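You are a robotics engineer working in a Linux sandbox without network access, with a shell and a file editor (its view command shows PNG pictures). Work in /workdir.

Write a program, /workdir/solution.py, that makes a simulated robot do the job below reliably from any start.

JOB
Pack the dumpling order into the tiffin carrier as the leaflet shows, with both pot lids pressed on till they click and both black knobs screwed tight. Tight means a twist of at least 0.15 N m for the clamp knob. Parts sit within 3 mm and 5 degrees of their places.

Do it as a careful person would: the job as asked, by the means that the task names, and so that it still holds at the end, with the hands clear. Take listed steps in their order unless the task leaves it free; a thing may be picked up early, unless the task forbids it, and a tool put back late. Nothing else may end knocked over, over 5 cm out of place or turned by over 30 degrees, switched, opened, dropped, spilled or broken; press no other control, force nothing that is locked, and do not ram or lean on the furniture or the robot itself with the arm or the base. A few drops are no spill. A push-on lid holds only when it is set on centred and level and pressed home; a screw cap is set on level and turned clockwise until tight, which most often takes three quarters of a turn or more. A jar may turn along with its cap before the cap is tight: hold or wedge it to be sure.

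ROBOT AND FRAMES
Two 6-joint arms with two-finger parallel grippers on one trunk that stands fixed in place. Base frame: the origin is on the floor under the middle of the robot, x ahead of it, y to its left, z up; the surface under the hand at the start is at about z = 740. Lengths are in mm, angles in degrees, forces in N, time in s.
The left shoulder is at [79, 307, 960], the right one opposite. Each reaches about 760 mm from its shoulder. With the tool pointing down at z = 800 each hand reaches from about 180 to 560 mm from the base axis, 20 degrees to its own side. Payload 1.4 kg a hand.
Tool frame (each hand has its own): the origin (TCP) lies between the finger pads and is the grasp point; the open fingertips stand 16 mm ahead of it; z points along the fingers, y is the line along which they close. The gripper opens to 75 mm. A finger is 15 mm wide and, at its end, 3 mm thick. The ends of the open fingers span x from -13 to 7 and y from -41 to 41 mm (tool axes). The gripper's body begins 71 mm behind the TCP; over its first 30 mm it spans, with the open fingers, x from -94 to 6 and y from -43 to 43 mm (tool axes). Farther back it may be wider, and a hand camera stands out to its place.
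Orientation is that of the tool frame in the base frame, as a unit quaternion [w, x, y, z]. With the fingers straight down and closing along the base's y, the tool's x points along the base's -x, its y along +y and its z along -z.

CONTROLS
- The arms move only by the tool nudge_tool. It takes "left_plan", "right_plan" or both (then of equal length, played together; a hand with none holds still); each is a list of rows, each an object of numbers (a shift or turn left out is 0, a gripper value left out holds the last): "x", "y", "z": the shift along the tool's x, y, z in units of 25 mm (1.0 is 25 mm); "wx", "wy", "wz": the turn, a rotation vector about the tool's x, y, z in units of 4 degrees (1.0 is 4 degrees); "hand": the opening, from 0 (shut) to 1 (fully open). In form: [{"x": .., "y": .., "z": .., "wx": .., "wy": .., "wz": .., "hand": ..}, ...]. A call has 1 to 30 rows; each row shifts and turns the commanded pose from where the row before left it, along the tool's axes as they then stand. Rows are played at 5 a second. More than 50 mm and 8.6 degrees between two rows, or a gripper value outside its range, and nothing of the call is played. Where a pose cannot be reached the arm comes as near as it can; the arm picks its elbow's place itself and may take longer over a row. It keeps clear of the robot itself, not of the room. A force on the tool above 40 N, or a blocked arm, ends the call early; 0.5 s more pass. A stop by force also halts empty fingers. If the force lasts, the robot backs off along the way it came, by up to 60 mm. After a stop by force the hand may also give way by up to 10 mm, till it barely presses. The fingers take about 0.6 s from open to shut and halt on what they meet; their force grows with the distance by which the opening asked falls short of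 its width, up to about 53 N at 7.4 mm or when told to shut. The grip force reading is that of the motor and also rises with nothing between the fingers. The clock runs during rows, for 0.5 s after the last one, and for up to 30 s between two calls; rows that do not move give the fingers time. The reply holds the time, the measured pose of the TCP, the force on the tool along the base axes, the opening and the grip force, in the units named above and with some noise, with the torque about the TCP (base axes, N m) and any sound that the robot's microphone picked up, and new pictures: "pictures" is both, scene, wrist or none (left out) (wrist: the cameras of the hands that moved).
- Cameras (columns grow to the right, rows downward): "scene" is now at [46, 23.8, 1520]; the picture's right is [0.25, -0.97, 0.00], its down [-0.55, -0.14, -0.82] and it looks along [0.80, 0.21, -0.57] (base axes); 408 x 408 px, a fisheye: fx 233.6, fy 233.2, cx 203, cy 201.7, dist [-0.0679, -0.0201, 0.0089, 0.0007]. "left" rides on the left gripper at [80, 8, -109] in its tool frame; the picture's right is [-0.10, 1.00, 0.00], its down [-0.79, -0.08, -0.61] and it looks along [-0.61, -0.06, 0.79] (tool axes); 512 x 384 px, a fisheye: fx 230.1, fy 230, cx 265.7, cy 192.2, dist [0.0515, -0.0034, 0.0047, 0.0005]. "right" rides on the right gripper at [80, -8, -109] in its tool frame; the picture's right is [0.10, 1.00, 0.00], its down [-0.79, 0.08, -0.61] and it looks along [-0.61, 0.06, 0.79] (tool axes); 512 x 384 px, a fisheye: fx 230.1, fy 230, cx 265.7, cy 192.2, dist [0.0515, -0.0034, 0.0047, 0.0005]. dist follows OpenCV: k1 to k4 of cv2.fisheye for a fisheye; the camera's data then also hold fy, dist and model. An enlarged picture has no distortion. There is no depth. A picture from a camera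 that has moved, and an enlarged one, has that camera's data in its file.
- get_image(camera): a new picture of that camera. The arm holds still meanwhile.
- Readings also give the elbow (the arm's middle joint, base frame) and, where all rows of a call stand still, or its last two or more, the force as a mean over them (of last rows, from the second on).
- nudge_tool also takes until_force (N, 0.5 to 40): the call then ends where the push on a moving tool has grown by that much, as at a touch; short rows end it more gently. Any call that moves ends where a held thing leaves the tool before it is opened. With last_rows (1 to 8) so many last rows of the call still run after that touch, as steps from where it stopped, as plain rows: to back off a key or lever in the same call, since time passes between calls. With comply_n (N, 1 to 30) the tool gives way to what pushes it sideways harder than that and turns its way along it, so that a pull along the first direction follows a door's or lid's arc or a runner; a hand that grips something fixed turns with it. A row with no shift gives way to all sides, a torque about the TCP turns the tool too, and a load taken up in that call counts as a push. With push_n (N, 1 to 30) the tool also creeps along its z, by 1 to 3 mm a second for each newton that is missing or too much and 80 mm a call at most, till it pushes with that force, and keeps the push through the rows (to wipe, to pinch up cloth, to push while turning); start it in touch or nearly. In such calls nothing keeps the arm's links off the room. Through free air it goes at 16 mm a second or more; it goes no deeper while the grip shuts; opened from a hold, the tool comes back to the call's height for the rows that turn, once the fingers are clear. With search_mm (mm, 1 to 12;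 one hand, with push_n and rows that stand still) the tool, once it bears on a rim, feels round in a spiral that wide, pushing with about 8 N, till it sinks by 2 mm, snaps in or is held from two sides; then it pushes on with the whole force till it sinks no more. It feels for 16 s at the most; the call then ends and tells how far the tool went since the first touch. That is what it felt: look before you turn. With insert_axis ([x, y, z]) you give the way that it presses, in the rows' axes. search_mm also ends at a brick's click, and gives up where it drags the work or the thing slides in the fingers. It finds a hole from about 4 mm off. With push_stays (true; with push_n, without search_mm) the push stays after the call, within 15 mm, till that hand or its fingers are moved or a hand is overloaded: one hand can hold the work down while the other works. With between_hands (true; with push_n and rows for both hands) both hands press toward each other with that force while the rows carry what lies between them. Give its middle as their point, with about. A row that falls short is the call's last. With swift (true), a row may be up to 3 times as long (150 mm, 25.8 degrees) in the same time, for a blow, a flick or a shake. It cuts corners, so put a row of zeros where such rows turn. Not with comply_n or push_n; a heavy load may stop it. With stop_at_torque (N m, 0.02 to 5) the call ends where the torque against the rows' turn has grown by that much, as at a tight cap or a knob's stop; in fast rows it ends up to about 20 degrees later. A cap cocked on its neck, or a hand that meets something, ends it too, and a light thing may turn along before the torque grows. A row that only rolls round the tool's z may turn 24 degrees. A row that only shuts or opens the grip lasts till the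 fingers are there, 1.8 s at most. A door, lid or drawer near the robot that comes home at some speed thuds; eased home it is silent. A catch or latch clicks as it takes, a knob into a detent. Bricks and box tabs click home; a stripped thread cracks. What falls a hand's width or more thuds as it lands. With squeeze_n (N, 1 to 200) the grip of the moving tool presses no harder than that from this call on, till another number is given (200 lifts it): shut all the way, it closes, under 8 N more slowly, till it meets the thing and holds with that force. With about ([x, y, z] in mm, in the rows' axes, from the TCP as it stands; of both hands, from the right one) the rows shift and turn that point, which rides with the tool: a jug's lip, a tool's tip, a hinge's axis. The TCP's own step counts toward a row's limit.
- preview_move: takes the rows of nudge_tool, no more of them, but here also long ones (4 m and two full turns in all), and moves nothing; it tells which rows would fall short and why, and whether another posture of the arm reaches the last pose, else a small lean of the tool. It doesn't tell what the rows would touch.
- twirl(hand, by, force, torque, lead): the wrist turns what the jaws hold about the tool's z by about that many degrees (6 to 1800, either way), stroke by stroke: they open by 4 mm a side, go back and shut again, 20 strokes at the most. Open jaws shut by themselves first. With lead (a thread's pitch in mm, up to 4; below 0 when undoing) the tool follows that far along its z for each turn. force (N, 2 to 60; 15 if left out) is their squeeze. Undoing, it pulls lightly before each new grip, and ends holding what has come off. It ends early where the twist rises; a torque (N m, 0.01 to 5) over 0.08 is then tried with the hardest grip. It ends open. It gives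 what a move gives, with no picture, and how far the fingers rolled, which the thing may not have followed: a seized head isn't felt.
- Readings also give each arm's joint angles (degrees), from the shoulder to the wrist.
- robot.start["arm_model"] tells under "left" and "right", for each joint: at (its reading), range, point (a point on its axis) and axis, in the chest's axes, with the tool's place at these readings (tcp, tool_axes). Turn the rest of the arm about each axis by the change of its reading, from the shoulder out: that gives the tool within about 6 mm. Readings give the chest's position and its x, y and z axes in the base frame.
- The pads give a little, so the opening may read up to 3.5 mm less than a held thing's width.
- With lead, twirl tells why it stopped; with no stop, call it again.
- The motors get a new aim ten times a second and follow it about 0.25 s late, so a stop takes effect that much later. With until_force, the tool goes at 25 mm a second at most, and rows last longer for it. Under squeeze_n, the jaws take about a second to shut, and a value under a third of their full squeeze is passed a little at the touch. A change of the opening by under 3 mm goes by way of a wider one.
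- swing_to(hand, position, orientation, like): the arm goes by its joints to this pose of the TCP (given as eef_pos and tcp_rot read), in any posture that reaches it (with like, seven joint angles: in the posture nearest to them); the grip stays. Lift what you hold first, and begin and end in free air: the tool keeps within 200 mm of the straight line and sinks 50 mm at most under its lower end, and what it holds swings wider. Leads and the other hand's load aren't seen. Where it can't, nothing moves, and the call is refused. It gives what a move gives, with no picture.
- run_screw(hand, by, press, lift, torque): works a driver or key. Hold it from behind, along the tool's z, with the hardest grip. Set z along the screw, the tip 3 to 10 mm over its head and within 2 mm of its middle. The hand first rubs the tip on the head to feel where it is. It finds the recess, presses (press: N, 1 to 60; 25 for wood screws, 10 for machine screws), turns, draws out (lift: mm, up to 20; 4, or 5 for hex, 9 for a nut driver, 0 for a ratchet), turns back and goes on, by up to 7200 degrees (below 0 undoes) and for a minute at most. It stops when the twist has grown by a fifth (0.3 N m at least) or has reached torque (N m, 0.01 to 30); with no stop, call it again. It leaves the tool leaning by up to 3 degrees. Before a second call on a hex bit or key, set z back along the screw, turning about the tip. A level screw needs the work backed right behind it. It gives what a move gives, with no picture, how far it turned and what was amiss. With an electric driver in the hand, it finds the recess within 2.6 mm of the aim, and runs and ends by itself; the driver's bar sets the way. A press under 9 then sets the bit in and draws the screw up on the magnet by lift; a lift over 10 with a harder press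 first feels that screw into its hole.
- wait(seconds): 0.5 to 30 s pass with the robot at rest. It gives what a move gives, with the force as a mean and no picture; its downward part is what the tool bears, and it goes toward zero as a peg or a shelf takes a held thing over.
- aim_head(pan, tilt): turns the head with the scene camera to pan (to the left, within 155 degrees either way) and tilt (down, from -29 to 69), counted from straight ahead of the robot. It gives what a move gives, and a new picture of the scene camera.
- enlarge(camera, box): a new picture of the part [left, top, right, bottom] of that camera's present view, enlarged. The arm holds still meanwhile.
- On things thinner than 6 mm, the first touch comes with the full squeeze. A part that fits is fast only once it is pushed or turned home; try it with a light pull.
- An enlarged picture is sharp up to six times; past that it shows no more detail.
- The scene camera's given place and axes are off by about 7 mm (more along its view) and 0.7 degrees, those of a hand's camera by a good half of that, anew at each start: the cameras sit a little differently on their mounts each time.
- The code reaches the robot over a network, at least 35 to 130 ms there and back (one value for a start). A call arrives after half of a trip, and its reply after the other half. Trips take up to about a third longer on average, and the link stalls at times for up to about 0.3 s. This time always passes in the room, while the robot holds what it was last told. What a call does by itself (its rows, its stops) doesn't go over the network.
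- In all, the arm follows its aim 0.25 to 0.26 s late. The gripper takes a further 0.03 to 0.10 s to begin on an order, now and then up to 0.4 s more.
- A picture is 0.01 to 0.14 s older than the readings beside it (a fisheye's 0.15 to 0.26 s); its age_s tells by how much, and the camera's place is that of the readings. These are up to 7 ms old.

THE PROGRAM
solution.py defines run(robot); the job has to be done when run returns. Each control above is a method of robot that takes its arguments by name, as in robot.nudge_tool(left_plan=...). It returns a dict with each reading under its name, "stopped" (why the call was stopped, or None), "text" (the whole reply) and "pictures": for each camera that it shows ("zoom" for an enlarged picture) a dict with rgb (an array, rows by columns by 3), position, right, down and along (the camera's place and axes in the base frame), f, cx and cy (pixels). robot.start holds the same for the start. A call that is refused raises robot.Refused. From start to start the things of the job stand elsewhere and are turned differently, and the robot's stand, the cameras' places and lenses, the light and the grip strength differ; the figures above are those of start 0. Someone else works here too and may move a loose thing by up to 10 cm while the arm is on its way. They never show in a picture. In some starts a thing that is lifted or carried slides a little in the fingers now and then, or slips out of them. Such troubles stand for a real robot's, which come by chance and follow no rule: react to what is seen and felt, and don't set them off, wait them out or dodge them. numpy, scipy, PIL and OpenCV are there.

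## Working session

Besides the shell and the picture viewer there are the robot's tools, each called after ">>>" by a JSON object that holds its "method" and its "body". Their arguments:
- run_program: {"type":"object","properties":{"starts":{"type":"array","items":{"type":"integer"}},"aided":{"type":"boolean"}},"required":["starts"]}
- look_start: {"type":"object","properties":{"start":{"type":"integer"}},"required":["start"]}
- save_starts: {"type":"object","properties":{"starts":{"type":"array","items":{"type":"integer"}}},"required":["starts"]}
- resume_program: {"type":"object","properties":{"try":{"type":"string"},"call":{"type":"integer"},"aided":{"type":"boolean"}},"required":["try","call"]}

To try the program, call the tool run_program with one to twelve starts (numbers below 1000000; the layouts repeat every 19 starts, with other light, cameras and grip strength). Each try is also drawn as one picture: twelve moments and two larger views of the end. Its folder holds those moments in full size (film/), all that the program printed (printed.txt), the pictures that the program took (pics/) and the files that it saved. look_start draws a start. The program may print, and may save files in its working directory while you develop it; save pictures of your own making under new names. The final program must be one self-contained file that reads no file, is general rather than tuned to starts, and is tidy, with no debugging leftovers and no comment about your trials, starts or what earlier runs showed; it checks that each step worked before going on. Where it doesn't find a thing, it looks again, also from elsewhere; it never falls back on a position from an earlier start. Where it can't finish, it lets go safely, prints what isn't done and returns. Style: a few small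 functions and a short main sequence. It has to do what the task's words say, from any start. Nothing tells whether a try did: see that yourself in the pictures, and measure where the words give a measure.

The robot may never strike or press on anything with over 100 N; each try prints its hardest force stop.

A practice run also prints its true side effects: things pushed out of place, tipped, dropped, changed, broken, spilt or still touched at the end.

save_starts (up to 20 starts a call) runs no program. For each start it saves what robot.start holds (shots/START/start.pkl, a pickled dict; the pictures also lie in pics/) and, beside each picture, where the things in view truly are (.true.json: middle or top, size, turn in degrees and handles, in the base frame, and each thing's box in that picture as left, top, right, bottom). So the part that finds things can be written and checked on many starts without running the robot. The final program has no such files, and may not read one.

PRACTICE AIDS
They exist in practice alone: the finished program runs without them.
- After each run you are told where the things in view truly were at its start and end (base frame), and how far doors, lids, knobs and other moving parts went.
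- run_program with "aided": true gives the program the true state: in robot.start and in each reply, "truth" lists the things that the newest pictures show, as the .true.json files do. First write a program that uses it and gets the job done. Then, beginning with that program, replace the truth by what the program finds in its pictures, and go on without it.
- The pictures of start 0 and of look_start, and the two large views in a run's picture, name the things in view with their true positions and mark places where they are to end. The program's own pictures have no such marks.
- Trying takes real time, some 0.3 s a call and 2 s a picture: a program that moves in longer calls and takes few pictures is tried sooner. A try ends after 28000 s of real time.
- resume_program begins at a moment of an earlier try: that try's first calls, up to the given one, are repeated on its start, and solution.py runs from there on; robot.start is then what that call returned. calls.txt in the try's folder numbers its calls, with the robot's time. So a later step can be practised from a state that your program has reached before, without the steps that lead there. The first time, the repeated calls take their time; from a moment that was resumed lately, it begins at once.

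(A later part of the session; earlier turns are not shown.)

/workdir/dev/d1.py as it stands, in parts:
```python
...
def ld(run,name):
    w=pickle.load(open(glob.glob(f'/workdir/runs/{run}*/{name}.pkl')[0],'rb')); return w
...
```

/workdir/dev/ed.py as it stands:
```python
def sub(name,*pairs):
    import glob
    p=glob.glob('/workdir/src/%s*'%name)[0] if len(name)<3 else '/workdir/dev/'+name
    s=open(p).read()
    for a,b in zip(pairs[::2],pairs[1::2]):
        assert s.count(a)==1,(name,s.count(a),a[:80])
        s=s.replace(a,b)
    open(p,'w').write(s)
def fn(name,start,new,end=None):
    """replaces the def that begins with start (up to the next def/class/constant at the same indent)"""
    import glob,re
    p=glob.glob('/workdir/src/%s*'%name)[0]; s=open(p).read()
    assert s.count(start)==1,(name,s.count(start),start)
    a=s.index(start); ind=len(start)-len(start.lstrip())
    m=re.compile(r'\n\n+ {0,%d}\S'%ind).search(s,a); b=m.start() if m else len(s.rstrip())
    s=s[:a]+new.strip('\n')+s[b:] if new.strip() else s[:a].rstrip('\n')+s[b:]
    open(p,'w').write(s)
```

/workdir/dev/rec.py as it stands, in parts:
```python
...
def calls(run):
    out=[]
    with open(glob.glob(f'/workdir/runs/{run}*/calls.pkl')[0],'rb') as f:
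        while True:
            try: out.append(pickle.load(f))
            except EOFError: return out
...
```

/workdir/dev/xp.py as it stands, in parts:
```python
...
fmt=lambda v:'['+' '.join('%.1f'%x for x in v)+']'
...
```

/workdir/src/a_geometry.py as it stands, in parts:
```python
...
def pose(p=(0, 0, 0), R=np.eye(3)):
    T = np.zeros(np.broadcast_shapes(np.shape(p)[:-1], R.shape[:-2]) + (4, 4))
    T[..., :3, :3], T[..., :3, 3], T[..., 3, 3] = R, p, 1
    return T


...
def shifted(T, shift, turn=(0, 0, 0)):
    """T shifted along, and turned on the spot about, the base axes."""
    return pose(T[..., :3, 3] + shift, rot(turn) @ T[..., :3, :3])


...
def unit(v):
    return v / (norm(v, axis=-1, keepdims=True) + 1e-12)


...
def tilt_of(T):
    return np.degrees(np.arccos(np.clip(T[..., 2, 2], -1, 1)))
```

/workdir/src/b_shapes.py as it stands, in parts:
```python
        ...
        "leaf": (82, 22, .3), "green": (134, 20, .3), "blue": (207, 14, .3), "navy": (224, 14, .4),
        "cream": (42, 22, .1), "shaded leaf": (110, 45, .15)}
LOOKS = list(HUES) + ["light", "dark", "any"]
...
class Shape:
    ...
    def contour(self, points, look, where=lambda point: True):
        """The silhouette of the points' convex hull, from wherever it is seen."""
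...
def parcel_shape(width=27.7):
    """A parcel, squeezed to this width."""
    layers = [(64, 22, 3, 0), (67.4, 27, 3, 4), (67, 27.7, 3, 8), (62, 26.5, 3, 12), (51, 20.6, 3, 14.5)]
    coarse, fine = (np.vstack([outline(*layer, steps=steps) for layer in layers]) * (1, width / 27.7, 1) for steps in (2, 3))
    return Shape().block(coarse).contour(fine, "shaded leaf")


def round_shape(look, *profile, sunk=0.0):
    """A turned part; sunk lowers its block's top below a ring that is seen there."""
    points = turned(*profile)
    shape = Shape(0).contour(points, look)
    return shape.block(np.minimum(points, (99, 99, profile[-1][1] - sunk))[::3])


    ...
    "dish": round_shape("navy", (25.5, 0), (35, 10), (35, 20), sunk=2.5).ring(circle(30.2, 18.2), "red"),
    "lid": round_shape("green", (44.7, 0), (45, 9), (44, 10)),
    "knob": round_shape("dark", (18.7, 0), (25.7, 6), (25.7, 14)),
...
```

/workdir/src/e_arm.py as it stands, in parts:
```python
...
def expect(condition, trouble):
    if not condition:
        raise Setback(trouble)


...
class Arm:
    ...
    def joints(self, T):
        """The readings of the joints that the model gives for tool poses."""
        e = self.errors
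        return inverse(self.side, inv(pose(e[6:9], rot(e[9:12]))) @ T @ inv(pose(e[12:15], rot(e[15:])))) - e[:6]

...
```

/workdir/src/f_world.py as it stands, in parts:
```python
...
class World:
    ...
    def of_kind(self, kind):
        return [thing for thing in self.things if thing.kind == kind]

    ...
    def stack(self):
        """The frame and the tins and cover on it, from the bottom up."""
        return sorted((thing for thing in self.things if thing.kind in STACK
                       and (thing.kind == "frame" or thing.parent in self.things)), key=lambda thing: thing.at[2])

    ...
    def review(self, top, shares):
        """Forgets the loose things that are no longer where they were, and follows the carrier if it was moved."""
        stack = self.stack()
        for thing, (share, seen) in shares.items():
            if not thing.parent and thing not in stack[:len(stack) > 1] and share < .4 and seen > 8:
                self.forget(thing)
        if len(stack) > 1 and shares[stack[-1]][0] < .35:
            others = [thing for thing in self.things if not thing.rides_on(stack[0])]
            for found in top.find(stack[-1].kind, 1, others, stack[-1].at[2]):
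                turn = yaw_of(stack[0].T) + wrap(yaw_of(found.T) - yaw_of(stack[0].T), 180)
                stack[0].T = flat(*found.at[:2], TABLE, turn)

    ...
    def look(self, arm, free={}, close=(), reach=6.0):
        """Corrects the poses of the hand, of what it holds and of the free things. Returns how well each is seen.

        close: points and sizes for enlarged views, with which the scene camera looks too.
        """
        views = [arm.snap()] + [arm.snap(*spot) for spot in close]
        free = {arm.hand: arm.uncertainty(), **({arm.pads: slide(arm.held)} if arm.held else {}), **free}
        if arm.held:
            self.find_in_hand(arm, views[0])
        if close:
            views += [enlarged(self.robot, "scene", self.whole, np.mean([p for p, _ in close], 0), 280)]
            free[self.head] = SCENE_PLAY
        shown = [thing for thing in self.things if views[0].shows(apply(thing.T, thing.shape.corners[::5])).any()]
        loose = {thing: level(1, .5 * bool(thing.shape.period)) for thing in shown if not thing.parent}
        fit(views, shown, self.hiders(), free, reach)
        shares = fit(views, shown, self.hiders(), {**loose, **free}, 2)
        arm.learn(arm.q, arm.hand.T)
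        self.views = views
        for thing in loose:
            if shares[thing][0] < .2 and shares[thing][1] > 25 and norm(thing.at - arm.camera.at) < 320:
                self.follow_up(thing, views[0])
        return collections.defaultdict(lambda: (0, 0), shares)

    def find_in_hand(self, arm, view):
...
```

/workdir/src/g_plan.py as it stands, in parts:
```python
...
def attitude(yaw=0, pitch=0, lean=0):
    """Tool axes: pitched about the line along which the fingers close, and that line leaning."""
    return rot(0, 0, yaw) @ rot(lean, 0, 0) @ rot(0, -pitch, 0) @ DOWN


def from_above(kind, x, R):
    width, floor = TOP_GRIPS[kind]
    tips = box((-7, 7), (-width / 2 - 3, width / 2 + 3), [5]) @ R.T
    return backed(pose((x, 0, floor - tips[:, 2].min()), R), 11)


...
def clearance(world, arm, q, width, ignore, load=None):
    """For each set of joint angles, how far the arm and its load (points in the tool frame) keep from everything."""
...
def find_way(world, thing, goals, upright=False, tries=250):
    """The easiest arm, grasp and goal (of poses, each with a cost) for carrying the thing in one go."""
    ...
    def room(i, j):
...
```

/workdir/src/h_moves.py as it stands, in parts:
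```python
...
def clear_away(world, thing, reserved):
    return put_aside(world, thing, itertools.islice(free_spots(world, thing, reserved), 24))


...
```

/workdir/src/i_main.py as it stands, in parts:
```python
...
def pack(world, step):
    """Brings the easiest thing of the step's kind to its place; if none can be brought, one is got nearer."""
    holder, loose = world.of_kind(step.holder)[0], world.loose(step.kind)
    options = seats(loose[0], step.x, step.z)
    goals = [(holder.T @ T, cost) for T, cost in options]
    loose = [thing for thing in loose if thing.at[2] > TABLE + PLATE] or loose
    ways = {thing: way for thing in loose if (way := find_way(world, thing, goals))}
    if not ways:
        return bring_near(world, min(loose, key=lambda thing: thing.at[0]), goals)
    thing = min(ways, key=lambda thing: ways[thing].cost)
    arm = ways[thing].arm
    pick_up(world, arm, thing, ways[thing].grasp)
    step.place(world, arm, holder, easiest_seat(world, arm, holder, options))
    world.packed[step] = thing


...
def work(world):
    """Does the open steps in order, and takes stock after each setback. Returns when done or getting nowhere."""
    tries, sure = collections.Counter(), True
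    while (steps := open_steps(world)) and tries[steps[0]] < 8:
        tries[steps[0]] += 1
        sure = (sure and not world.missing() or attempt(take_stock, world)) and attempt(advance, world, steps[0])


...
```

```bash
cd /workdir; for d in runs/*029*; do echo $d; ls $d | head -5; done; grep -h "twirl" runs/*029*/log.txt | cut -c1-330 | head -70
```

```text
runs/029_start22
0018_attempt_get_ready.jpg
0018_attempt_get_ready.look
0020_attempt_get_ready.jpg
0020_attempt_get_ready.look
0027_attempt_get_ready.jpg
runs/029_start24
0018_attempt_get_ready.jpg
0018_attempt_get_ready.look
0020_attempt_get_ready.jpg
0020_attempt_get_ready.look
0027_attempt_get_ready.jpg
runs/029_start25
0018_attempt_get_ready.jpg
0018_attempt_get_ready.look
0020_attempt_get_ready.jpg
0020_attempt_get_ready.look
0027_attempt_get_ready.jpg
runs/029_start30
0018_attempt_get_ready.jpg
0018_attempt_get_ready.look
0020_attempt_get_ready.jpg
0020_attempt_get_ready.look
0027_attempt_get_ready.jpg
   twirl (600.0, False) 40.3 [365.9 96.8 894.2] ['fingers rolled: 600.0', 'strokes: 5']
   twirl (600.0, False) 39.6 [366.2 98.3 893.1] ['fingers rolled: 600.0', 'strokes: 5']
   twirl (600.0, False) 39.6 [366.7 -94.5 895.8] ['fingers rolled: 600.0', 'strokes: 5']
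   twirl (600.0, False) 38.9 [365.8 -94.0 891.3] ['fingers rolled: 600.0', 'strokes: 6']
   twirl (600.0, False) 38.6 [366.4 -93.3 892.7] ['fingers rolled: 600.0', 'strokes: 5']
   twirl (453.0, True) 38.9 [365.6 -94.1 890.9] ['fingers rolled: 453.0', 'strokes: 5', 'stopped: the twist at the wrist rose to the torque asked for']
   twirl (0.0, True) 38.9 [366.2 -93.9 890.0] ['fingers rolled: 0.0', 'strokes: 2', 'stopped: the twist at the wrist rose to the torque asked for']
   twirl (575.0, True) 74.9 [366.6 98.5 893.6] ['fingers rolled: 575.0', 'strokes: 8', 'stopped: the twist at the wrist rose to the torque asked for']
   twirl (24.0, True) 39.6 [365.5 98.3 893.0] ['fingers rolled: 24.0', 'strokes: 2', 'stopped: the twist at the wrist rose to the torque asked for']
   twirl (260.0, False) 39.3 [454.5 82.3 891.9] ['fingers rolled: 260.0', 'strokes: 8']
   twirl (200.0, False) 74.7 [456.6 86.2 894.5] ['fingers rolled: 200.0', 'strokes: 6']
   twirl (170.0, False) 75.0 [451.3 85.0 891.2] ['fingers rolled: 170.0', 'strokes: 5']
   twirl (280.0, False) 39.0 [456.0 86.4 891.3] ['fingers rolled: 280.0', 'strokes: 8']
   twirl (186.0, True) 74.4 [452.7 86.4 889.8] ['fingers rolled: 186.0', 'strokes: 7', 'stopped: the twist at the wrist rose to the torque asked for']
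   twirl (600.0, False) 74.7 [455.5 -107.9 889.7] ['fingers rolled: 600.0', 'strokes: 5']
   twirl (268.0, True) 75.0 [453.4 -109.1 888.3] ['fingers rolled: 268.0', 'strokes: 4', 'stopped: the twist at the wrist rose to the torque asked for']
   twirl (571.0, False) 60.0 [451.9 -110.0 888.0] ['fingers rolled: 571.0', 'strokes: 7']
   twirl (485.0, True) 74.7 [453.9 -105.6 890.1] ['fingers rolled: 485.0', 'strokes: 5', 'stopped: the twist at the wrist rose to the torque asked for']
   twirl (206.0, True) 60.0 [449.6 -111.9 888.3] ['fingers rolled: 206.0', 'strokes: 4', 'stopped: the twist at the wrist rose to the torque asked for']
   twirl (0.0, True) 38.7 [452.0 -110.0 891.6] ['fingers rolled: 0.0', 'strokes: 2', 'stopped: the twist at the wrist rose to the torque asked for']
   twirl (0.0, False) 25.2 [451.2 81.4 892.2] ['fingers rolled: 0.0', 'strokes: 0', 'stopped: the wrist has no room to roll']
   twirl (40.0, False) 24.6 [451.8 83.5 898.2] ['fingers rolled: 40.0', 'strokes: 1', 'stopped: the arm has no room for the strokes']
   twirl (600.0, False) 38.4 [406.7 97.1 899.9] ['fingers rolled: 600.0', 'strokes: 5']
   twirl (600.0, False) 38.8 [408.0 96.2 900.1] ['fingers rolled: 600.0', 'strokes: 5']
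   twirl (600.0, False) 74.8 [403.7 -97.3 890.7] ['fingers rolled: 600.0', 'strokes: 5']
   twirl (64.0, False) 74.4 [403.9 -94.5 895.3] ['fingers rolled: 64.0', 'strokes: 2']
   twirl (471.0, True) 38.8 [404.1 -94.0 886.8] ['fingers rolled: 471.0', 'strokes: 5', 'stopped: the twist at the wrist rose to the torque asked for']
   twirl (407.0, True) 74.8 [403.1 -95.5 887.2] ['fingers rolled: 407.0', 'strokes: 5', 'stopped: the twist at the wrist rose to the torque asked for']
   twirl (360.0, False) 75.2 [398.6 -95.6 890.6] ['fingers rolled: 360.0', 'strokes: 3']
   twirl (325.0, True) 74.8 [403.9 -95.9 891.1] ['fingers rolled: 325.0', 'strokes: 4', 'stopped: the twist at the wrist rose to the torque asked for']
   twirl (36.0, True) 38.8 [403.3 -94.5 888.4] ['fingers rolled: 36.0', 'strokes: 2', 'stopped: the twist at the wrist rose to the torque asked for']
   twirl (77.0, False) 0.0 [420.3 -114.1 887.2] ['fingers rolled: 77.0', 'strokes: 2', 'stopped: the grip shut on nothing']
   twirl (42.0, True) 40.0 [404.4 -96.3 887.2] ['fingers rolled: 42.0', 'strokes: 2', 'stopped: the twist at the wrist rose to the torque asked for']
   twirl (54.0, True) 40.0 [403.0 -92.4 887.2] ['fingers rolled: 54.0', 'strokes: 2', 'stopped: the twist at the wrist rose to the torque asked for']
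   twirl (13.0, True) 40.0 [404.0 -95.1 890.2] ['fingers rolled: 13.0', 'strokes: 2', 'stopped: the twist at the wrist rose to the torque asked for']
   twirl (457.0, False) 58.8 [406.1 97.1 896.1] ['fingers rolled: 457.0', 'strokes: 8']
   twirl (250.0, False) 0.0 [420.2 82.9 890.0] ['fingers rolled: 250.0', 'strokes: 3', 'stopped: the grip shut on nothing']
   twirl (105.0, False) 0.0 [419.8 80.0 890.8] ['fingers rolled: 105.0', 'strokes: 2', 'stopped: the grip shut on nothing']
   twirl (24.0, True) 38.4 [404.5 95.1 892.5] ['fingers rolled: 24.0', 'strokes: 2', 'stopped: the twist at the wrist rose to the torque asked for']
```

```bash
cd /workdir/dev; cat k3.py rec.py; cat > k4.py <<'E'
from load import *
for run in sys.argv[1:]:
    cs=calls(run); print(run)
    prev=None
    for i,c in enumerate(cs):
        name,kw,r=c[:3]
        if name=='twirl':
            s=kw['hand']; p=cs[i-1][2]
            j=lambda r:np.array(r[s+'_joint angles'])[[0,1,3,4,5,6]].round().astype(int).tolist()
            import re
            al=lambda r:re.findall(r"%s[^\n]*turn about[^\n]*"%s,r['text'])
            a=al(p); 
            print(i,s[0],j(p),'->',j(r),'dt %.0f'%(r['time']-p['time']),'roll',r.get('fingers rolled'),'str',r.get('strokes'),'w',r[s+'_gripper_width'],'dxyz',(np.array(r[s+'_eef_pos'])-p[s+'_eef_pos']).round().tolist(),str(r['stopped'])[:22],a[0][-18:] if a else '')
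E
export OMP_NUM_THREADS=1 OPENBLAS_NUM_THREADS=1; python3 k4.py 029_start24 029_start25 029_start30
```

```text
from load import *
run,a,b,side=sys.argv[1:5]
for n,name,k,r,_ in calls(run):
    if int(a)<=n<=int(b) and name in('nudge_tool','twirl','swing_to'):
        if name=='nudge_tool' and side+'_plan' not in k: continue
        if name!='nudge_tool' and k['hand']!=side: continue
        P=k.get(side+'_plan',[{}]); print(n,name[:2],len(P),'t=%.0f'%r['time'],r[side+'_eef_pos'],'q',r[side+'_joint angles'],'w',r[side+'_gripper_width'],'F',r[side+'_wrist_force'],'M',r[side+'_torque'][2],[l for l in r['text'].split('\n') if not l.startswith(('left_','right_','chest','head ','time'))])
"""development only: records calls, saves overlays and checkpoints"""
import os,pickle,time,copy
class Recorder:
    def __init__(s,robot,n=0): s._r=robot; s.start=robot.start; s.Refused=robot.Refused; s.n=n; s.f=open('calls.pkl','wb'); s.t=robot.start.get('time',0)
    def __getattr__(s,name):
        if name.startswith('__'): raise AttributeError(name)
        def f(**k):
            t0=time.time(); r=getattr(s._r,name)(**k); s.n+=1; s.t=r.get('time',s.t)
            pickle.dump((s.n,name,k,{a:b for a,b in r.items() if a!='pictures'},time.time()-t0),s.f); s.f.flush()
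            if r.get('stopped'): print('   [%d] stopped:'%s.n,r['stopped'][:110])
            if 'sound' in r['text'].lower() or 'heard' in r['text'].lower(): print('   [%d]'%s.n,[l for l in r['text'].split('\n') if 'sound' in l.lower() or 'heard' in l.lower()])
            return r
        return f
    def __getstate__(s): return {'n':s.n}
    def __setstate__(s,d): s.__dict__.update(d)
def calls(run):
    out=[]
    with open(glob.glob(f'/workdir/runs/{run}*/calls.pkl')[0],'rb') as f:
        while True:
            try: out.append(pickle.load(f))
            except EOFError: return out
def checkpoint(world,name):
    v=world.__dict__.pop('views',None)
    pickle.dump(world,open(name+".pkl","wb")); world.views=v; pass
def restore(robot,run,name):
    w=pickle.load(open(glob.glob(f'/workdir/runs/{run}*/{name}.pkl')[0],'rb')); R=Recorder(robot,w.robot.n); w.robot=R
    for t in w.things: t.shape=SHAPES[t.kind]
    for a in w.arms: a.robot=R; a.parts[0].shape,a.parts[1].shape=FOREARM_SHAPE,WRIST_SHAPE
    return w
def shot(world,name,views=None,things=None):
    ims=[overlay(v,things or world.things,world.hiders(),1) for v in (views or world.views)]
    H=max(i.shape[0] for i in ims); ims=[np.pad(i,((0,H-i.shape[0]),(0,0),(0,0))) for i in ims]
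    cv2.imwrite('%04d_%s.jpg'%(world.robot.n,name),np.hstack(ims)[...,::-1],[1,90])
029_start24
029_start25
029_start30
```

```bash
cd /workdir/dev; cat > k4.py <<'E'
from load import *
import re
for run in sys.argv[1:]:
    cs=calls(run); print(run)
    for i,(n,name,kw,r,_) in enumerate(cs):
        if name=='twirl':
            s=kw['hand']; p=cs[i-1][3]
            j=lambda r:np.array(r[s+'_joint angles'])[[0,1,3,4,5,6]].round().astype(int).tolist()
            a=re.findall(r"turn about the tool's z of (\[[^\]]*\])",p['text'])
            b=re.findall(r"turn about the tool's z of (\[[^\]]*\])",r['text'])
            print(n,s[0],j(p),'->',j(r),'dt %.0f'%(r['time']-p['time']),'roll',r.get('fingers rolled'),'str',r.get('strokes'),'w',r[s+'_gripper_width'],'d',(np.array(r[s+'_eef_pos'])-p[s+'_eef_pos']).round().astype(int).tolist(),str(r['stopped'])[:18],a,b)
E
export OMP_NUM_THREADS=1 OPENBLAS_NUM_THREADS=1; python3 k4.py 029_start24 029_start25 029_start30 026_start0 026_start13 026_start16
```

```text
029_start24
937 l [39, 24, 94, 64, 90, -93] -> [30, 35, 78, 68, 90, 22] dt 50 roll 600.0 str 5 w 40.3 d [0, -4, -7] None [] []
947 l [40, 23, 95, 63, 90, -93] -> [30, 35, 79, 68, 90, 21] dt 52 roll 600.0 str 5 w 39.6 d [1, -2, -5] None [] []
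958 r [25, 24, 94, 62, 88, 97] -> [34, 36, 77, 69, 88, -18] dt 51 roll 600.0 str 5 w 39.6 d [2, -3, -4] None [] []
968 r [25, 24, 94, 63, 88, 98] -> [30, 37, 76, 69, 88, 10] dt 59 roll 600.0 str 6 w 38.9 d [0, -1, -5] None [] []
976 r [25, 24, 95, 62, 88, 98] -> [33, 36, 77, 68, 88, -17] dt 50 roll 600.0 str 5 w 38.6 d [2, -1, -2] None [] []
986 r [25, 24, 95, 62, 88, 98] -> [33, 36, 77, 68, 89, -10] dt 48 roll 453.0 str 5 w 38.9 d [1, -2, -3] the twist at the w [] []
995 r [25, 24, 95, 61, 88, 98] -> [37, 31, 85, 65, 88, -61] dt 21 roll 0.0 str 2 w 38.9 d [1, -1, -3] the twist at the w [] []
1006 l [39, 24, 94, 63, 89, -94] -> [26, 30, 87, 65, 90, 66] dt 96 roll 575.0 str 8 w 74.9 d [3, -2, -5] the twist at the w [] []
1015 l [39, 24, 94, 63, 90, -93] -> [28, 32, 84, 66, 90, 50] dt 22 roll 24.0 str 2 w 39.6 d [1, -2, -4] the twist at the w [] []
029_start25
743 l [23, 42, 66, 74, 90, 110] -> [24, 53, 48, 82, 90, 66] dt 61 roll 260.0 str 8 w 39.3 d [0, 0, -6] None [] []
765 l [24, 42, 67, 73, 90, 110] -> [23, 54, 46, 83, 90, 64] dt 68 roll 200.0 str 6 w 74.7 d [4, 4, -2] None [] []
787 l [23, 42, 66, 74, 90, 110] -> [23, 51, 51, 79, 90, 65] dt 71 roll 170.0 str 5 w 75.0 d [0, 2, -7] None [] []
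795 l [24, 41, 67, 73, 90, 110] -> [24, 56, 42, 84, 90, 55] dt 60 roll 280.0 str 8 w 39.0 d [5, 4, -3] None [] []
816 l [24, 43, 65, 75, 90, 110] -> [23, 50, 53, 79, 90, 77] dt 79 roll 186.0 str 7 w 74.4 d [2, 4, -6] the twist at the w [] []
827 r [31, 37, 74, 69, 91, -103] -> [30, 49, 54, 76, 91, -45] dt 78 roll 600.0 str 5 w 74.7 d [2, 1, -9] None [] []
835 r [32, 37, 74, 68, 91, -102] -> [29, 51, 52, 77, 92, -33] dt 43 roll 268.0 str 4 w 75.0 d [0, 0, -9] the twist at the w [] []
844 r [31, 37, 74, 68, 91, -103] -> [20, 35, 79, 65, 90, 116] dt 63 roll 571.0 str 7 w 60.0 d [1, -1, -12] None [] []
854 r [31, 37, 73, 68, 91, -103] -> [30, 50, 53, 76, 92, -38] dt 72 roll 485.0 str 5 w 74.7 d [-1, 3, -6] the twist at the w [] []
867 r [20, 40, 70, 70, 90, 96] -> [27, 55, 45, 81, 91, -18] dt 43 roll 206.0 str 4 w 60.0 d [-6, -3, -5] the twist at the w [] []
890 r [31, 37, 73, 69, 91, -103] -> [31, 38, 73, 69, 91, -99] dt 12 roll 0.0 str 2 w 38.7 d [-2, -1, -4] the twist at the w [] []
901 l [23, 44, 63, 77, 89, 110] -> [23, 44, 63, 76, 89, 110] dt 3 roll 0.0 str 0 w 25.2 d [0, -1, -4] the wrist has no r [] []
909 l [23, 43, 64, 76, 89, 110] -> [23, 53, 47, 84, 90, 71] dt 5 roll 40.0 str 1 w 24.6 d [0, 1, 2] the arm has no roo [] []
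029_start30
879 l [25, 29, 86, 63, 91, 96] -> [27, 39, 70, 70, 91, 40] dt 44 roll 600.0 str 5 w 38.4 d [0, 0, 2] None [] []
887 l [25, 29, 86, 63, 91, 96] -> [27, 39, 70, 70, 90, 40] dt 43 roll 600.0 str 5 w 38.8 d [2, 0, 3] None [] []
898 r [25, 30, 84, 63, 91, 89] -> [33, 39, 72, 67, 90, -24] dt 71 roll 600.0 str 5 w 74.8 d [-6, -2, -12] None [] []
909 r [24, 30, 86, 62, 90, 89] -> [24, 30, 85, 63, 90, 90] dt 61 roll 64.0 str 2 w 74.4 d [1, 0, -2] None [] []
917 r [24, 30, 85, 62, 90, 88] -> [34, 38, 74, 65, 90, -29] dt 51 roll 471.0 str 5 w 38.8 d [-5, 3, -11] the twist at the w [] []
926 r [24, 30, 85, 63, 90, 89] -> [34, 40, 72, 67, 91, -25] dt 81 roll 407.0 str 5 w 74.8 d [-6, 2, -11] the twist at the w [] []
936 r [24, 30, 85, 63, 90, 89] -> [24, 30, 87, 61, 90, 88] dt 60 roll 360.0 str 3 w 75.2 d [-6, 0, -5] None [] []
944 r [24, 30, 85, 62, 90, 89] -> [24, 31, 86, 63, 90, 93] dt 71 roll 325.0 str 4 w 74.8 d [0, 0, -5] the twist at the w [] []
952 r [24, 30, 85, 62, 90, 88] -> [35, 38, 74, 66, 90, -37] dt 23 roll 36.0 str 2 w 38.8 d [-6, 2, -6] the twist at the w [] []
962 r [24, 31, 85, 62, 90, 89] -> [23, 40, 71, 67, 90, 38] dt 85 roll 77.0 str 2 w 0.0 d [14, -16, -8] the grip shut on n [] []
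970 r [24, 31, 85, 62, 90, 88] -> [35, 39, 73, 67, 90, -38] dt 23 roll 42.0 str 2 w 40.0 d [-5, 1, -6] the twist at the w [] []
979 r [24, 31, 85, 63, 90, 88] -> [36, 36, 78, 65, 90, -57] dt 25 roll 54.0 str 2 w 40.0 d [-7, 3, -6] the twist at the w [] []
1001 r [24, 31, 85, 62, 89, 88] -> [36, 36, 78, 65, 90, -56] dt 22 roll 13.0 str 2 w 40.0 d [-6, 1, -3] the twist at the w [] []
1013 l [25, 29, 86, 64, 91, 97] -> [31, 42, 65, 71, 91, 5] dt 72 roll 457.0 str 8 w 58.8 d [1, 2, -2] None [] []
1021 l [25, 30, 86, 63, 91, 97] -> [32, 47, 58, 73, 91, -7] dt 36 roll 250.0 str 3 w 0.0 d [15, -12, -4] the grip shut on n [] []
1031 l [25, 29, 86, 63, 91, 97] -> [33, 46, 60, 72, 91, -11] dt 23 roll 105.0 str 2 w 0.0 d [14, -16, -4] the grip shut on n [] []
1041 l [24, 29, 87, 62, 90, 96] -> [25, 34, 80, 65, 90, 72] dt 14 roll 24.0 str 2 w 38.4 d [-2, 0, -4] the twist at the w [] []
026_start0
934 l [24, 30, 84, 62, 90, 87] -> [36, 33, 82, 63, 90, -76] dt 68 roll 1080.0 str 7 w 40.3 d [-2, 1, -7] None [] []
949 r [36, 32, 81, 64, 88, -86] -> [25, 34, 76, 69, 89, 79] dt 67 roll 1080.0 str 7 w 39.6 d [-1, -2, 7] None [] []
950 r [25, 34, 76, 69, 89, 79] -> [32, 43, 61, 74, 89, -16] dt 63 roll 427.0 str 5 w 39.3 d [0, 0, -2] None [] []
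951 r [32, 43, 61, 74, 89, -16] -> [36, 35, 75, 68, 88, -72] dt 62 roll 480.0 str 4 w 0.0 d [0, 2, 1] the grip shut on n [] []
952 r [36, 35, 75, 68, 88, -72] -> [36, 35, 75, 68, 88, -72] dt 2 roll 0.0 str 0 w 0.0 d [0, 0, 0] the jaws are shut, [] []
953 r [36, 35, 75, 68, 88, -72] -> [36, 35, 75, 68, 88, -72] dt 2 roll 0.0 str 0 w 0.0 d [0, 0, 0] the jaws are shut, [] []
978 r [36, 32, 83, 62, 88, -86] -> [29, 42, 66, 70, 88, 9] dt 41 roll 298.0 str 6 w 39.9 d [-1, -6, 2] the twist at the w [] []
979 r [29, 42, 66, 70, 88, 9] -> [28, 42, 67, 69, 87, 17] dt 13 roll 4.0 str 2 w 38.9 d [0, -1, -1] the twist at the w [] []
991 l [24, 32, 82, 65, 89, 87] -> [29, 44, 63, 73, 88, 4] dt 65 roll 632.0 str 6 w 59.7 d [-3, 2, -6] None [] []
992 l [29, 44, 63, 73, 88, 4] -> [31, 44, 64, 72, 88, -12] dt 15 roll 17.0 str 2 w 38.9 d [-1, -3, 0] the twist at the w [] []
026_start13
026_start16
```

```bash
cd /workdir/dev; cat > k5.py <<'E'
from load import *
def rd(r,s):
    w,x,y,z=r[s+'_tcp_rot']; return pose(r[s+'_eef_pos'],Rotation.from_quat([x,y,z,w]).as_matrix())
for run in sys.argv[1:]:
    cs=calls(run); print(run); C={}
    for i,(n,name,kw,r,_) in enumerate(cs):
        if name=='swing_to':
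            w,x,y,z=kw['orientation']; C[kw['hand']]=pose(kw['position'],Rotation.from_quat([x,y,z,w]).as_matrix())
        if name=='nudge_tool':
            for s in SIDES:
                for row_ in kw.get(s+'_plan',[]):
                    if s in C: C[s]=C[s]@pose([25*row_.get(k,0) for k in 'xyz'],rot(*[4*row_.get(k,0) for k in('wx','wy','wz')]))
        if name=='twirl':
            s=kw['hand']; p=cs[i-1][3]
            if s not in C: continue
            A,B=rd(p,s),rd(r,s)
            print(n,s[0],'start-cmd',fmt(A[:3,3]-C[s][:3,3]),'end-cmd',fmt(B[:3,3]-C[s][:3,3]),'tilt %.1f'%(180-tilt_of(A)),'roll',round(p[s+'_joint angles'][6]),round(r[s+'_joint angles'][6]),'dt %.0f'%(r['time']-p['time']),r.get('fingers rolled'),r.get('strokes'),'w',r[s+'_gripper_width'],'F',r[s+'_wrist_force'],str(r['stopped'])[:12])
            del C[s]
E
python3 k5.py 029_start24 029_start25 029_start30 026_start0 027_start2{0,1,4} 027_start30
```

```text
029_start24
937 l start-cmd [0.4 -1.4 3.0] end-cmd [0.1 -5.1 -3.8] tilt 1.1 roll -93 22 dt 50 600.0 5 w 40.3 F [-1.5, 0.6, -0.7] None
947 l start-cmd [-0.3 -0.8 2.6] end-cmd [1.1 -2.6 -2.7] tilt 0.7 roll -93 21 dt 52 600.0 5 w 39.6 F [-1.4, -1.1, -0.4] None
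958 r start-cmd [1.3 0.4 2.9] end-cmd [3.5 -2.2 -0.8] tilt 2.2 roll 97 -18 dt 51 600.0 5 w 39.6 F [-0.8, 0.8, -0.4] None
968 r start-cmd [1.2 -0.2 2.0] end-cmd [0.8 -1.1 -3.2] tilt 2.3 roll 98 10 dt 59 600.0 6 w 38.9 F [0.4, -0.4, 0.4] None
976 r start-cmd [0.4 1.0 2.4] end-cmd [2.6 0.1 0.0] tilt 2.3 roll 98 -17 dt 50 600.0 5 w 38.6 F [-1.0, -0.6, -0.5] None
986 r start-cmd [-0.4 1.5 2.4] end-cmd [0.3 -0.2 -0.2] tilt 2.1 roll 98 -10 dt 48 453.0 5 w 38.9 F [0.1, 0.0, 0.0] the twist at
995 r start-cmd [1.3 0.9 2.2] end-cmd [2.6 -0.0 -0.9] tilt 2.5 roll 98 -61 dt 21 0.0 2 w 38.9 F [0.5, 1.1, 0.4] the twist at
1006 l start-cmd [0.7 0.5 3.6] end-cmd [3.4 -1.2 -1.2] tilt 1.4 roll -94 66 dt 96 575.0 8 w 74.9 F [0.4, 0.5, 0.1] the twist at
1015 l start-cmd [0.6 -0.4 3.4] end-cmd [1.4 -2.8 -0.2] tilt 1.5 roll -93 50 dt 22 24.0 2 w 39.6 F [0.0, 0.4, -1.0] the twist at
029_start25
743 l start-cmd [-0.2 -0.9 4.4] end-cmd [0.2 -0.7 -1.3] tilt 2.3 roll 110 66 dt 61 260.0 8 w 39.3 F [-0.3, 1.3, 0.1] None
765 l start-cmd [0.6 0.4 4.4] end-cmd [4.2 4.1 2.1] tilt 1.7 roll 110 64 dt 68 200.0 6 w 74.7 F [-0.3, -0.2, 1.2] None
787 l start-cmd [0.1 -0.4 4.8] end-cmd [-0.1 1.8 -1.8] tilt 2.1 roll 110 65 dt 71 170.0 5 w 75.0 F [-1.5, 0.4, 0.6] None
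795 l start-cmd [1.0 -0.0 4.0] end-cmd [5.7 3.9 0.6] tilt 1.9 roll 110 55 dt 60 280.0 8 w 39.0 F [0.2, 0.1, -0.3] None
816 l start-cmd [1.2 -0.8 3.9] end-cmd [2.8 3.3 -1.6] tilt 2.8 roll 110 77 dt 79 186.0 7 w 74.4 F [1.0, -0.6, 0.3] the twist at
827 r start-cmd [0.4 0.5 3.0] end-cmd [2.4 1.5 -5.6] tilt 1.5 roll -103 -45 dt 78 600.0 5 w 74.7 F [-1.4, -0.9, 0.4] None
835 r start-cmd [-0.1 0.3 3.5] end-cmd [0.2 0.4 -5.7] tilt 1.7 roll -102 -33 dt 43 268.0 4 w 75.0 F [-1.2, -0.5, -1.4] the twist at
844 r start-cmd [0.4 -0.6 4.0] end-cmd [1.0 -1.5 -7.5] tilt 1.2 roll -103 116 dt 63 571.0 7 w 60.0 F [-0.3, -0.2, -0.6] None
854 r start-cmd [1.2 0.4 2.6] end-cmd [-0.0 3.2 -3.7] tilt 1.3 roll -103 -38 dt 72 485.0 5 w 74.7 F [-1.1, -1.5, -0.5] the twist at
867 r start-cmd [-0.1 0.9 1.7] end-cmd [-6.0 -2.0 -3.4] tilt 0.3 roll 96 -18 dt 43 206.0 4 w 60.0 F [-0.3, -1.2, 0.3] the twist at
890 r start-cmd [0.8 -0.5 3.5] end-cmd [-0.9 -1.1 -0.2] tilt 1.0 roll -103 -99 dt 12 0.0 2 w 38.7 F [0.7, 0.0, -0.1] the twist at
901 l start-cmd [0.8 0.6 3.6] end-cmd [0.6 -0.2 -0.1] tilt 3.8 roll 110 110 dt 3 0.0 0 w 25.2 F [-0.4, 0.4, -0.2] the wrist ha
909 l start-cmd [-0.8 -1.3 -0.3] end-cmd [-1.0 -0.4 1.2] tilt 3.4 roll 110 71 dt 5 40.0 1 w 24.6 F [2.7, -1.1, 0.9] the arm has 
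029_start30
879 l start-cmd [0.0 0.2 2.1] end-cmd [0.4 0.4 3.7] tilt 1.8 roll 96 40 dt 44 600.0 5 w 38.4 F [0.1, -0.2, 0.3] None
887 l start-cmd [-0.3 -0.5 3.1] end-cmd [2.0 -0.7 6.3] tilt 1.7 roll 96 40 dt 43 600.0 5 w 38.8 F [-0.3, 0.1, -0.6] None
898 r start-cmd [0.9 1.5 4.4] end-cmd [-5.2 0.0 -7.8] tilt 2.7 roll 89 -24 dt 71 600.0 5 w 74.8 F [-1.4, -0.6, -0.8] None
909 r start-cmd [0.2 0.9 3.0] end-cmd [0.9 1.2 1.1] tilt 2.5 roll 89 90 dt 61 64.0 2 w 74.4 F [0.2, -1.1, -0.5] None
917 r start-cmd [1.1 0.6 3.5] end-cmd [-4.3 3.7 -7.8] tilt 2.6 roll 88 -29 dt 51 471.0 5 w 38.8 F [0.8, 0.2, 0.7] the twist at
926 r start-cmd [0.5 -0.1 3.7] end-cmd [-5.6 2.1 -6.9] tilt 1.9 roll 89 -25 dt 81 407.0 5 w 74.8 F [0.2, 0.3, -0.5] the twist at
936 r start-cmd [0.4 1.2 2.7] end-cmd [-5.2 0.9 -2.5] tilt 2.0 roll 89 88 dt 60 360.0 3 w 75.2 F [0.5, 0.3, -0.8] None
944 r start-cmd [0.4 0.3 4.4] end-cmd [0.8 0.2 -0.3] tilt 2.0 roll 89 93 dt 71 325.0 4 w 74.8 F [0.9, -0.5, -0.5] the twist at
952 r start-cmd [0.1 1.0 3.7] end-cmd [-5.5 2.9 -1.9] tilt 1.9 roll 88 -37 dt 23 36.0 2 w 38.8 F [-0.4, 0.5, 0.4] the twist at
962 r start-cmd [0.2 1.0 2.5] end-cmd [14.3 -15.5 -5.2] tilt 2.0 roll 89 38 dt 85 77.0 2 w 0.0 F [0.2, 0.0, 0.0] the grip shu
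970 r start-cmd [0.9 -0.3 2.7] end-cmd [-4.4 0.6 -3.0] tilt 1.7 roll 88 -38 dt 23 42.0 2 w 40.0 F [1.0, 0.5, 0.1] the twist at
979 r start-cmd [0.6 0.8 2.5] end-cmd [-6.3 4.1 -3.3] tilt 1.6 roll 88 -57 dt 25 54.0 2 w 40.0 F [0.8, -0.5, 0.5] the twist at
1001 r start-cmd [1.4 -0.7 2.4] end-cmd [-4.2 0.4 -0.4] tilt 2.0 roll 88 -56 dt 22 13.0 2 w 40.0 F [0.5, 1.0, 0.5] the twist at
1013 l start-cmd [0.7 -0.2 4.6] end-cmd [1.3 1.9 2.6] tilt 1.8 roll 97 5 dt 72 457.0 8 w 58.8 F [-0.9, -0.5, -0.8] None
1021 l start-cmd [0.3 -1.1 2.8] end-cmd [15.7 -13.5 -0.8] tilt 1.4 roll 97 -7 dt 36 250.0 3 w 0.0 F [0.4, -0.3, 0.2] the grip shu
1031 l start-cmd [-0.3 -1.7 3.5] end-cmd [13.8 -17.7 -0.5] tilt 2.1 roll 97 -11 dt 23 105.0 2 w 0.0 F [0.6, -0.1, -1.1] the grip shu
1041 l start-cmd [1.5 -0.4 3.1] end-cmd [-1.0 -0.2 -1.2] tilt 1.9 roll 96 72 dt 14 24.0 2 w 38.4 F [0.0, 0.4, -0.3] the twist at
026_start0
934 l start-cmd [0.5 1.0 4.5] end-cmd [-1.8 1.6 -2.6] tilt 3.2 roll 87 -76 dt 68 1080.0 7 w 40.3 F [0.3, -1.1, 0.3] None
949 r start-cmd [-0.0 -0.5 2.8] end-cmd [-0.6 -2.6 9.9] tilt 3.4 roll -86 79 dt 67 1080.0 7 w 39.6 F [-0.9, 0.1, 0.0] None
978 r start-cmd [2.2 -0.1 3.4] end-cmd [1.1 -5.7 5.5] tilt 3.7 roll -86 9 dt 41 298.0 6 w 39.9 F [-1.9, 0.3, -0.4] the twist at
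991 l start-cmd [1.4 0.6 5.5] end-cmd [-1.8 2.5 -0.6] tilt 1.7 roll 87 4 dt 65 632.0 6 w 59.7 F [-1.2, 0.3, 0.2] None
027_start20
027_start21
1171 l start-cmd [0.4 0.1 3.2] end-cmd [3.0 2.1 -2.9] tilt 2.1 roll 58 5 dt 42 600.0 5 w 39.8 F [0.8, -0.1, 0.4] None
1180 l start-cmd [-0.5 -0.3 2.6] end-cmd [2.3 -1.2 2.0] tilt 2.5 roll 58 6 dt 44 600.0 5 w 38.6 F [0.4, 1.0, 0.5] None
1191 r start-cmd [1.1 -1.2 2.6] end-cmd [0.2 -6.2 -13.5] tilt 3.1 roll -96 -29 dt 55 467.0 6 w 38.6 F [0.0, -0.7, 0.0] the twist at
1201 r start-cmd [-0.4 0.8 4.5] end-cmd [-1.8 -2.3 -13.5] tilt 2.8 roll -96 -30 dt 44 467.0 5 w 38.9 F [0.2, 0.8, 0.6] the twist at
1210 r start-cmd [1.5 -0.2 3.3] end-cmd [-0.8 -5.4 -7.5] tilt 2.6 roll -96 -25 dt 31 247.0 4 w 39.9 F [-0.2, -0.1, -0.8] the twist at
1219 r start-cmd [1.5 0.3 2.7] end-cmd [0.5 -2.3 -7.9] tilt 2.5 roll -96 -30 dt 30 305.0 4 w 39.0 F [0.0, 1.0, 0.3] the twist at
1227 r start-cmd [0.8 -0.9 4.0] end-cmd [2.0 0.0 -5.7] tilt 2.2 roll -96 -33 dt 30 304.0 4 w 39.9 F [0.9, 0.9, 0.7] the twist at
1235 r start-cmd [2.2 -1.1 3.0] end-cmd [0.0 -5.4 -4.6] tilt 2.6 roll -96 -22 dt 29 225.0 4 w 39.9 F [0.0, 0.1, -0.8] the twist at
1257 r start-cmd [0.1 0.5 3.4] end-cmd [0.4 -0.8 -0.4] tilt 2.8 roll -96 -72 dt 26 24.0 2 w 75.0 F [-0.5, -0.5, 0.7] the twist at
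1269 l start-cmd [0.2 -1.0 3.2] end-cmd [5.1 -0.9 -2.7] tilt 0.3 roll 58 6 dt 45 600.0 5 w 38.6 F [0.4, -0.3, 0.7] None
1278 l start-cmd [0.7 -1.8 4.6] end-cmd [-0.2 0.6 -1.3] tilt 1.0 roll 58 69 dt 27 161.0 4 w 38.6 F [0.8, 0.9, -1.3] the twist at
1286 l start-cmd [1.3 1.1 3.0] end-cmd [0.6 3.0 -0.0] tilt 0.7 roll 57 37 dt 14 18.0 2 w 39.6 F [1.0, 0.2, 1.8] the twist at
027_start24
027_start30
```

```bash
cd /workdir/dev; cat > /tmp/e1.py <<'E'
import sys; sys.path.insert(0,'/workdir/dev')
from ed import *
sub('b','"shaded leaf": (110','"greenish": (110','contour(fine, "shaded leaf")','contour(fine, "greenish")','round_shape("green", (44.7','round_shape("greenish", (44.7')
sub('f','''        if arm.held:
            self.find_in_hand''','''        if arm.held and arm.held.shape.big:
            self.find_in_hand''',
'''            if not thing.parent and thing not in stack[:len(stack) > 1] and share < .4 and seen > 8:''',
'''            if thing not in [*self.packed.values(), *stack[:len(stack) > 1]] and share < .4 and seen > 8:''')
sub('i','''    loose = [thing for thing in loose if thing.at[2] > TABLE + PLATE] or loose
    ways = {thing: way for thing in loose if (way := find_way(world, thing, goals))}
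''','''    for thing in loose:
        if thing.at[2] > TABLE + PLATE and not thing.shape.big:     # it may lie aslant: the table levels it
            return expect(clear_away(world, thing, ()), "no hand gets at the stray %s" % thing.kind)
    ways = {thing: way for thing in loose if (way := find_way(world, thing, goals))}
''','tries[steps[0]] < 8','tries[steps[0]] < 10')
E
python3 /tmp/e1.py; ls ../runs/029_start30/*.pkl ../runs/029_start25/*.pkl | tr '\n' ' '; ls ../runs/029_start30 | grep -v "^0\|^1\|pkl"; tail -30 ../runs/029_start30/printed.txt | cut -c1-250
```

```text
../runs/029_start25/calls.pkl ../runs/029_start25/draw_102.pkl ../runs/029_start25/end.pkl ../runs/029_start25/fetch_30.pkl ../runs/029_start25/rake_588.pkl ../runs/029_start25/ready.pkl ../runs/029_start25/s0_127.pkl ../runs/029_start25/s0_148.pkl ../runs/029_start25/s10_458.pkl ../runs/029_start25/s11_487.pkl ../runs/029_start25/s12_517.pkl ../runs/029_start25/s13_551.pkl ../runs/029_start25/s14_588.pkl ../runs/029_start25/s14_608.pkl ../runs/029_start25/s15_639.pkl ../runs/029_start25/s16_681.pkl ../runs/029_start25/s17_707.pkl ../runs/029_start25/s18_735.pkl ../runs/029_start25/s18_758.pkl ../runs/029_start25/s18_780.pkl ../runs/029_start25/s18_810.pkl ../runs/029_start25/s19_818.pkl ../runs/029_start25/s19_882.pkl ../runs/029_start25/s1_195.pkl ../runs/029_start25/s20_892.pkl ../runs/029_start25/s20_924.pkl ../runs/029_start25/s20_936.pkl ../runs/029_start25/s20_948.pkl ../runs/029_start25/s20_960.pkl ../runs/029_start25/s20_972.pkl ../runs/029_start25/s20_984.pkl ../runs/029_start25/s20_996.pkl ../runs/029_start25/s2_218.pkl ../runs/029_start25/s3_244.pkl ../runs/029_start25/s4_272.pkl ../runs/029_start25/s5_313.pkl ../runs/029_start25/s6_341.pkl ../runs/029_start25/s7_366.pkl ../runs/029_start25/s8_394.pkl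 ../runs/029_start25/s9_434.pkl ../runs/029_start25/stock_744.pkl ../runs/029_start25/stock_766.pkl ../runs/029_start25/stock_796.pkl ../runs/029_start25/stock_868.pkl ../runs/029_start25/stock_910.pkl ../runs/029_start25/stock_924.pkl ../runs/029_start25/stock_936.pkl ../runs/029_start25/stock_948.pkl ../runs/029_start25/stock_960.pkl ../runs/029_start25/stock_972.pkl ../runs/029_start25/stock_984.pkl ../runs/029_start30/calls.pkl ../runs/029_start30/draw_141.pkl ../runs/029_start30/end.pkl ../runs/029_start30/fetch_30.pkl ../runs/029_start30/rake_683.pkl ../runs/029_start30/ready.pkl ../runs/029_start30/s0_163.pkl ../runs/029_start30/s0_185.pkl ../runs/029_start30/s10_566.pkl ../runs/029_start30/s11_587.pkl ../runs/029_start30/s12_608.pkl ../runs/029_start30/s13_639.pkl ../runs/029_start30/s14_683.pkl ../runs/029_start30/s14_705.pkl ../runs/029_start30/s15_746.pkl ../runs/029_start30/s16_781.pkl ../runs/029_start30/s17_826.pkl ../runs/029_start30/s17_845.pkl ../runs/029_start30/s18_873.pkl ../runs/029_start30/s19_889.pkl ../runs/029_start30/s19_995.pkl ../runs/029_start30/s1_229.pkl ../runs/029_start30/s20_1003.pkl ../runs/029_start30/s2_256.pkl ../runs/029_start30/s3_294.pkl ../runs/029_start30/s4_317.pkl ../runs/029_start30/s5_374.pkl ../runs/029_start30/s6_422.pkl ../runs/029_start30/s7_453.pkl ../runs/029_start30/s7_475.pkl ../runs/029_start30/s8_504.pkl ../runs/029_start30/s9_542.pkl ../runs/029_start30/stock_460.pkl ../runs/029_start30/stock_981.pkl calls.txt
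film
film.png
log.txt
pics
printed.txt
solution.py
Setback [460] the hand can't get to the parcel ['pack', 'pick_up', 'reach_for']
Setback [981] the knob doesn't come tight ['tighten', 'screw']
! open []
t=2460 calls 1047
```

```bash
cd /workdir/dev; cat d1.py; cat > k6.py <<'E'
from d1 import *
for run,ck in(('029_start25','s18_735'),('029_start30','s18_873')):
    w=ld(run,ck); print(run,w.bounds,[fmt(a.errors[:6]) for a in w.arms])
    for knob in w.of_kind('knob'):
        for arm in w.arms:
            out=unit(np.r_[knob.at[:2]-(60,300*SIDES[arm.side]),0])
            for tilt in (0,2,4):
                T=shifted(np.array([knob.T@from_above('knob',0,attitude(y)) for y in range(0,-360,-8)]),0,tilt*np.cross(out,UP))
                r=arm.room(T); c=clearance(w,arm,arm.joints(T),40,knob)
                print(fmt(knob.at),arm.side[0],tilt,''.join('#' if a>2 and b>NEAR else '.' if a>2 else '+' if a>0 else ' ' for a,b in zip(r,c)),'|',fmt(T[0,:3,2]))
E
python3 k6.py
```

```text
from load import *
def ld(run,name):
    w=pickle.load(open(glob.glob(f'/workdir/runs/{run}*/{name}.pkl')[0],'rb')); return w
def why(w,arm,thing,T,tool,opening,hold):
    s=thing.T; thing.T=T; poses=backed(T@tool,np.arange(0,120,8.)); q=arm.joints(poses)
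    r=(arm.room(poses).min(),clearance(w,arm,q,opening,thing).round(1)); thing.T=s; return r
if __name__=='__main__':
  for run in ('019_start10','019_start2'):
    w=ld(run,'end'); t=[t for t in w.of_kind('parcel') if t.parent][0]; print(run,fmt(t.local[:3,3]),yaw_of(t.local))
    G=grasps('parcel')
    for a in w.arms:
        c=G.cost+strain(a,t.T@G.pick)
        for g in np.argsort(c)[:4]:
            print(a.side,'%.1f'%c[g],fmt(G.hold[g][:3,3]),'%.0f'%(180-tilt_of(G.hold[g])),*why(w,a,t,t.T,G.pick[g],G.opening[g],G.hold[g]))
029_start25 (np.float64(422.485), np.float64(551.2049999999999)) ['[0.4 1.7 0.2 -3.3 0.1 -2.7]', '[-0.1 1.2 0.2 0.8 1.6 -1.8]']
[456.5 -109.2 878.5] l 0                                               | [0.0 0.0 -1.0]
[456.5 -109.2 878.5] l 2                                               | [0.0 -0.0 -1.0]
[456.5 -109.2 878.5] l 4                                               | [0.0 -0.1 -1.0]
[456.5 -109.2 878.5] r 0 #############################               # | [0.0 0.0 -1.0]
[456.5 -109.2 878.5] r 2 #############################               # | [0.0 0.0 -1.0]
[456.5 -109.2 878.5] r 4 #############################               # | [0.1 0.0 -1.0]
[455.8 82.8 878.5] l 0        +#####               #######+          | [0.0 0.0 -1.0]
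[455.8 82.8 878.5] l 2     +########               #########+        | [0.0 -0.0 -1.0]
[455.8 82.8 878.5] l 4 ++###########               #############++   | [0.1 -0.0 -1.0]
[455.8 82.8 878.5] r 0                                               | [0.0 0.0 -1.0]
[455.8 82.8 878.5] r 2                                               | [0.0 0.0 -1.0]
[455.8 82.8 878.5] r 4                                               | [0.1 0.0 -1.0]
029_start30 (np.float64(370.0), np.float64(643.615)) ['[0.4 1.4 0.6 1.1 -2.2 -1.8]', '[-0.2 1.1 -0.3 1.9 0.7 -3.7]']
[403.7 -95.5 878.5] l 0                                               | [0.0 0.0 -1.0]
[403.7 -95.5 878.5] l 2          +               #                    | [0.0 -0.0 -1.0]
[403.7 -95.5 878.5] l 4         ##               ##+                  | [0.0 -0.1 -1.0]
[403.7 -95.5 878.5] r 0                ############################## | [0.0 0.0 -1.0]
[403.7 -95.5 878.5] r 2                ############################## | [0.0 0.0 -1.0]
[403.7 -95.5 878.5] r 4                ############################## | [0.1 0.0 -1.0]
[406.8 96.5 878.5] l 0 ##########################                ### | [0.0 0.0 -1.0]
[406.8 96.5 878.5] l 2 ##########################+               ### | [0.0 -0.0 -1.0]
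[406.8 96.5 878.5] l 4 ##########################+              +### | [0.1 -0.0 -1.0]
[406.8 96.5 878.5] r 0                                               | [0.0 0.0 -1.0]
[406.8 96.5 878.5] r 2                                               | [0.0 0.0 -1.0]
[406.8 96.5 878.5] r 4                #                #+            | [0.0 0.1 -1.0]
```

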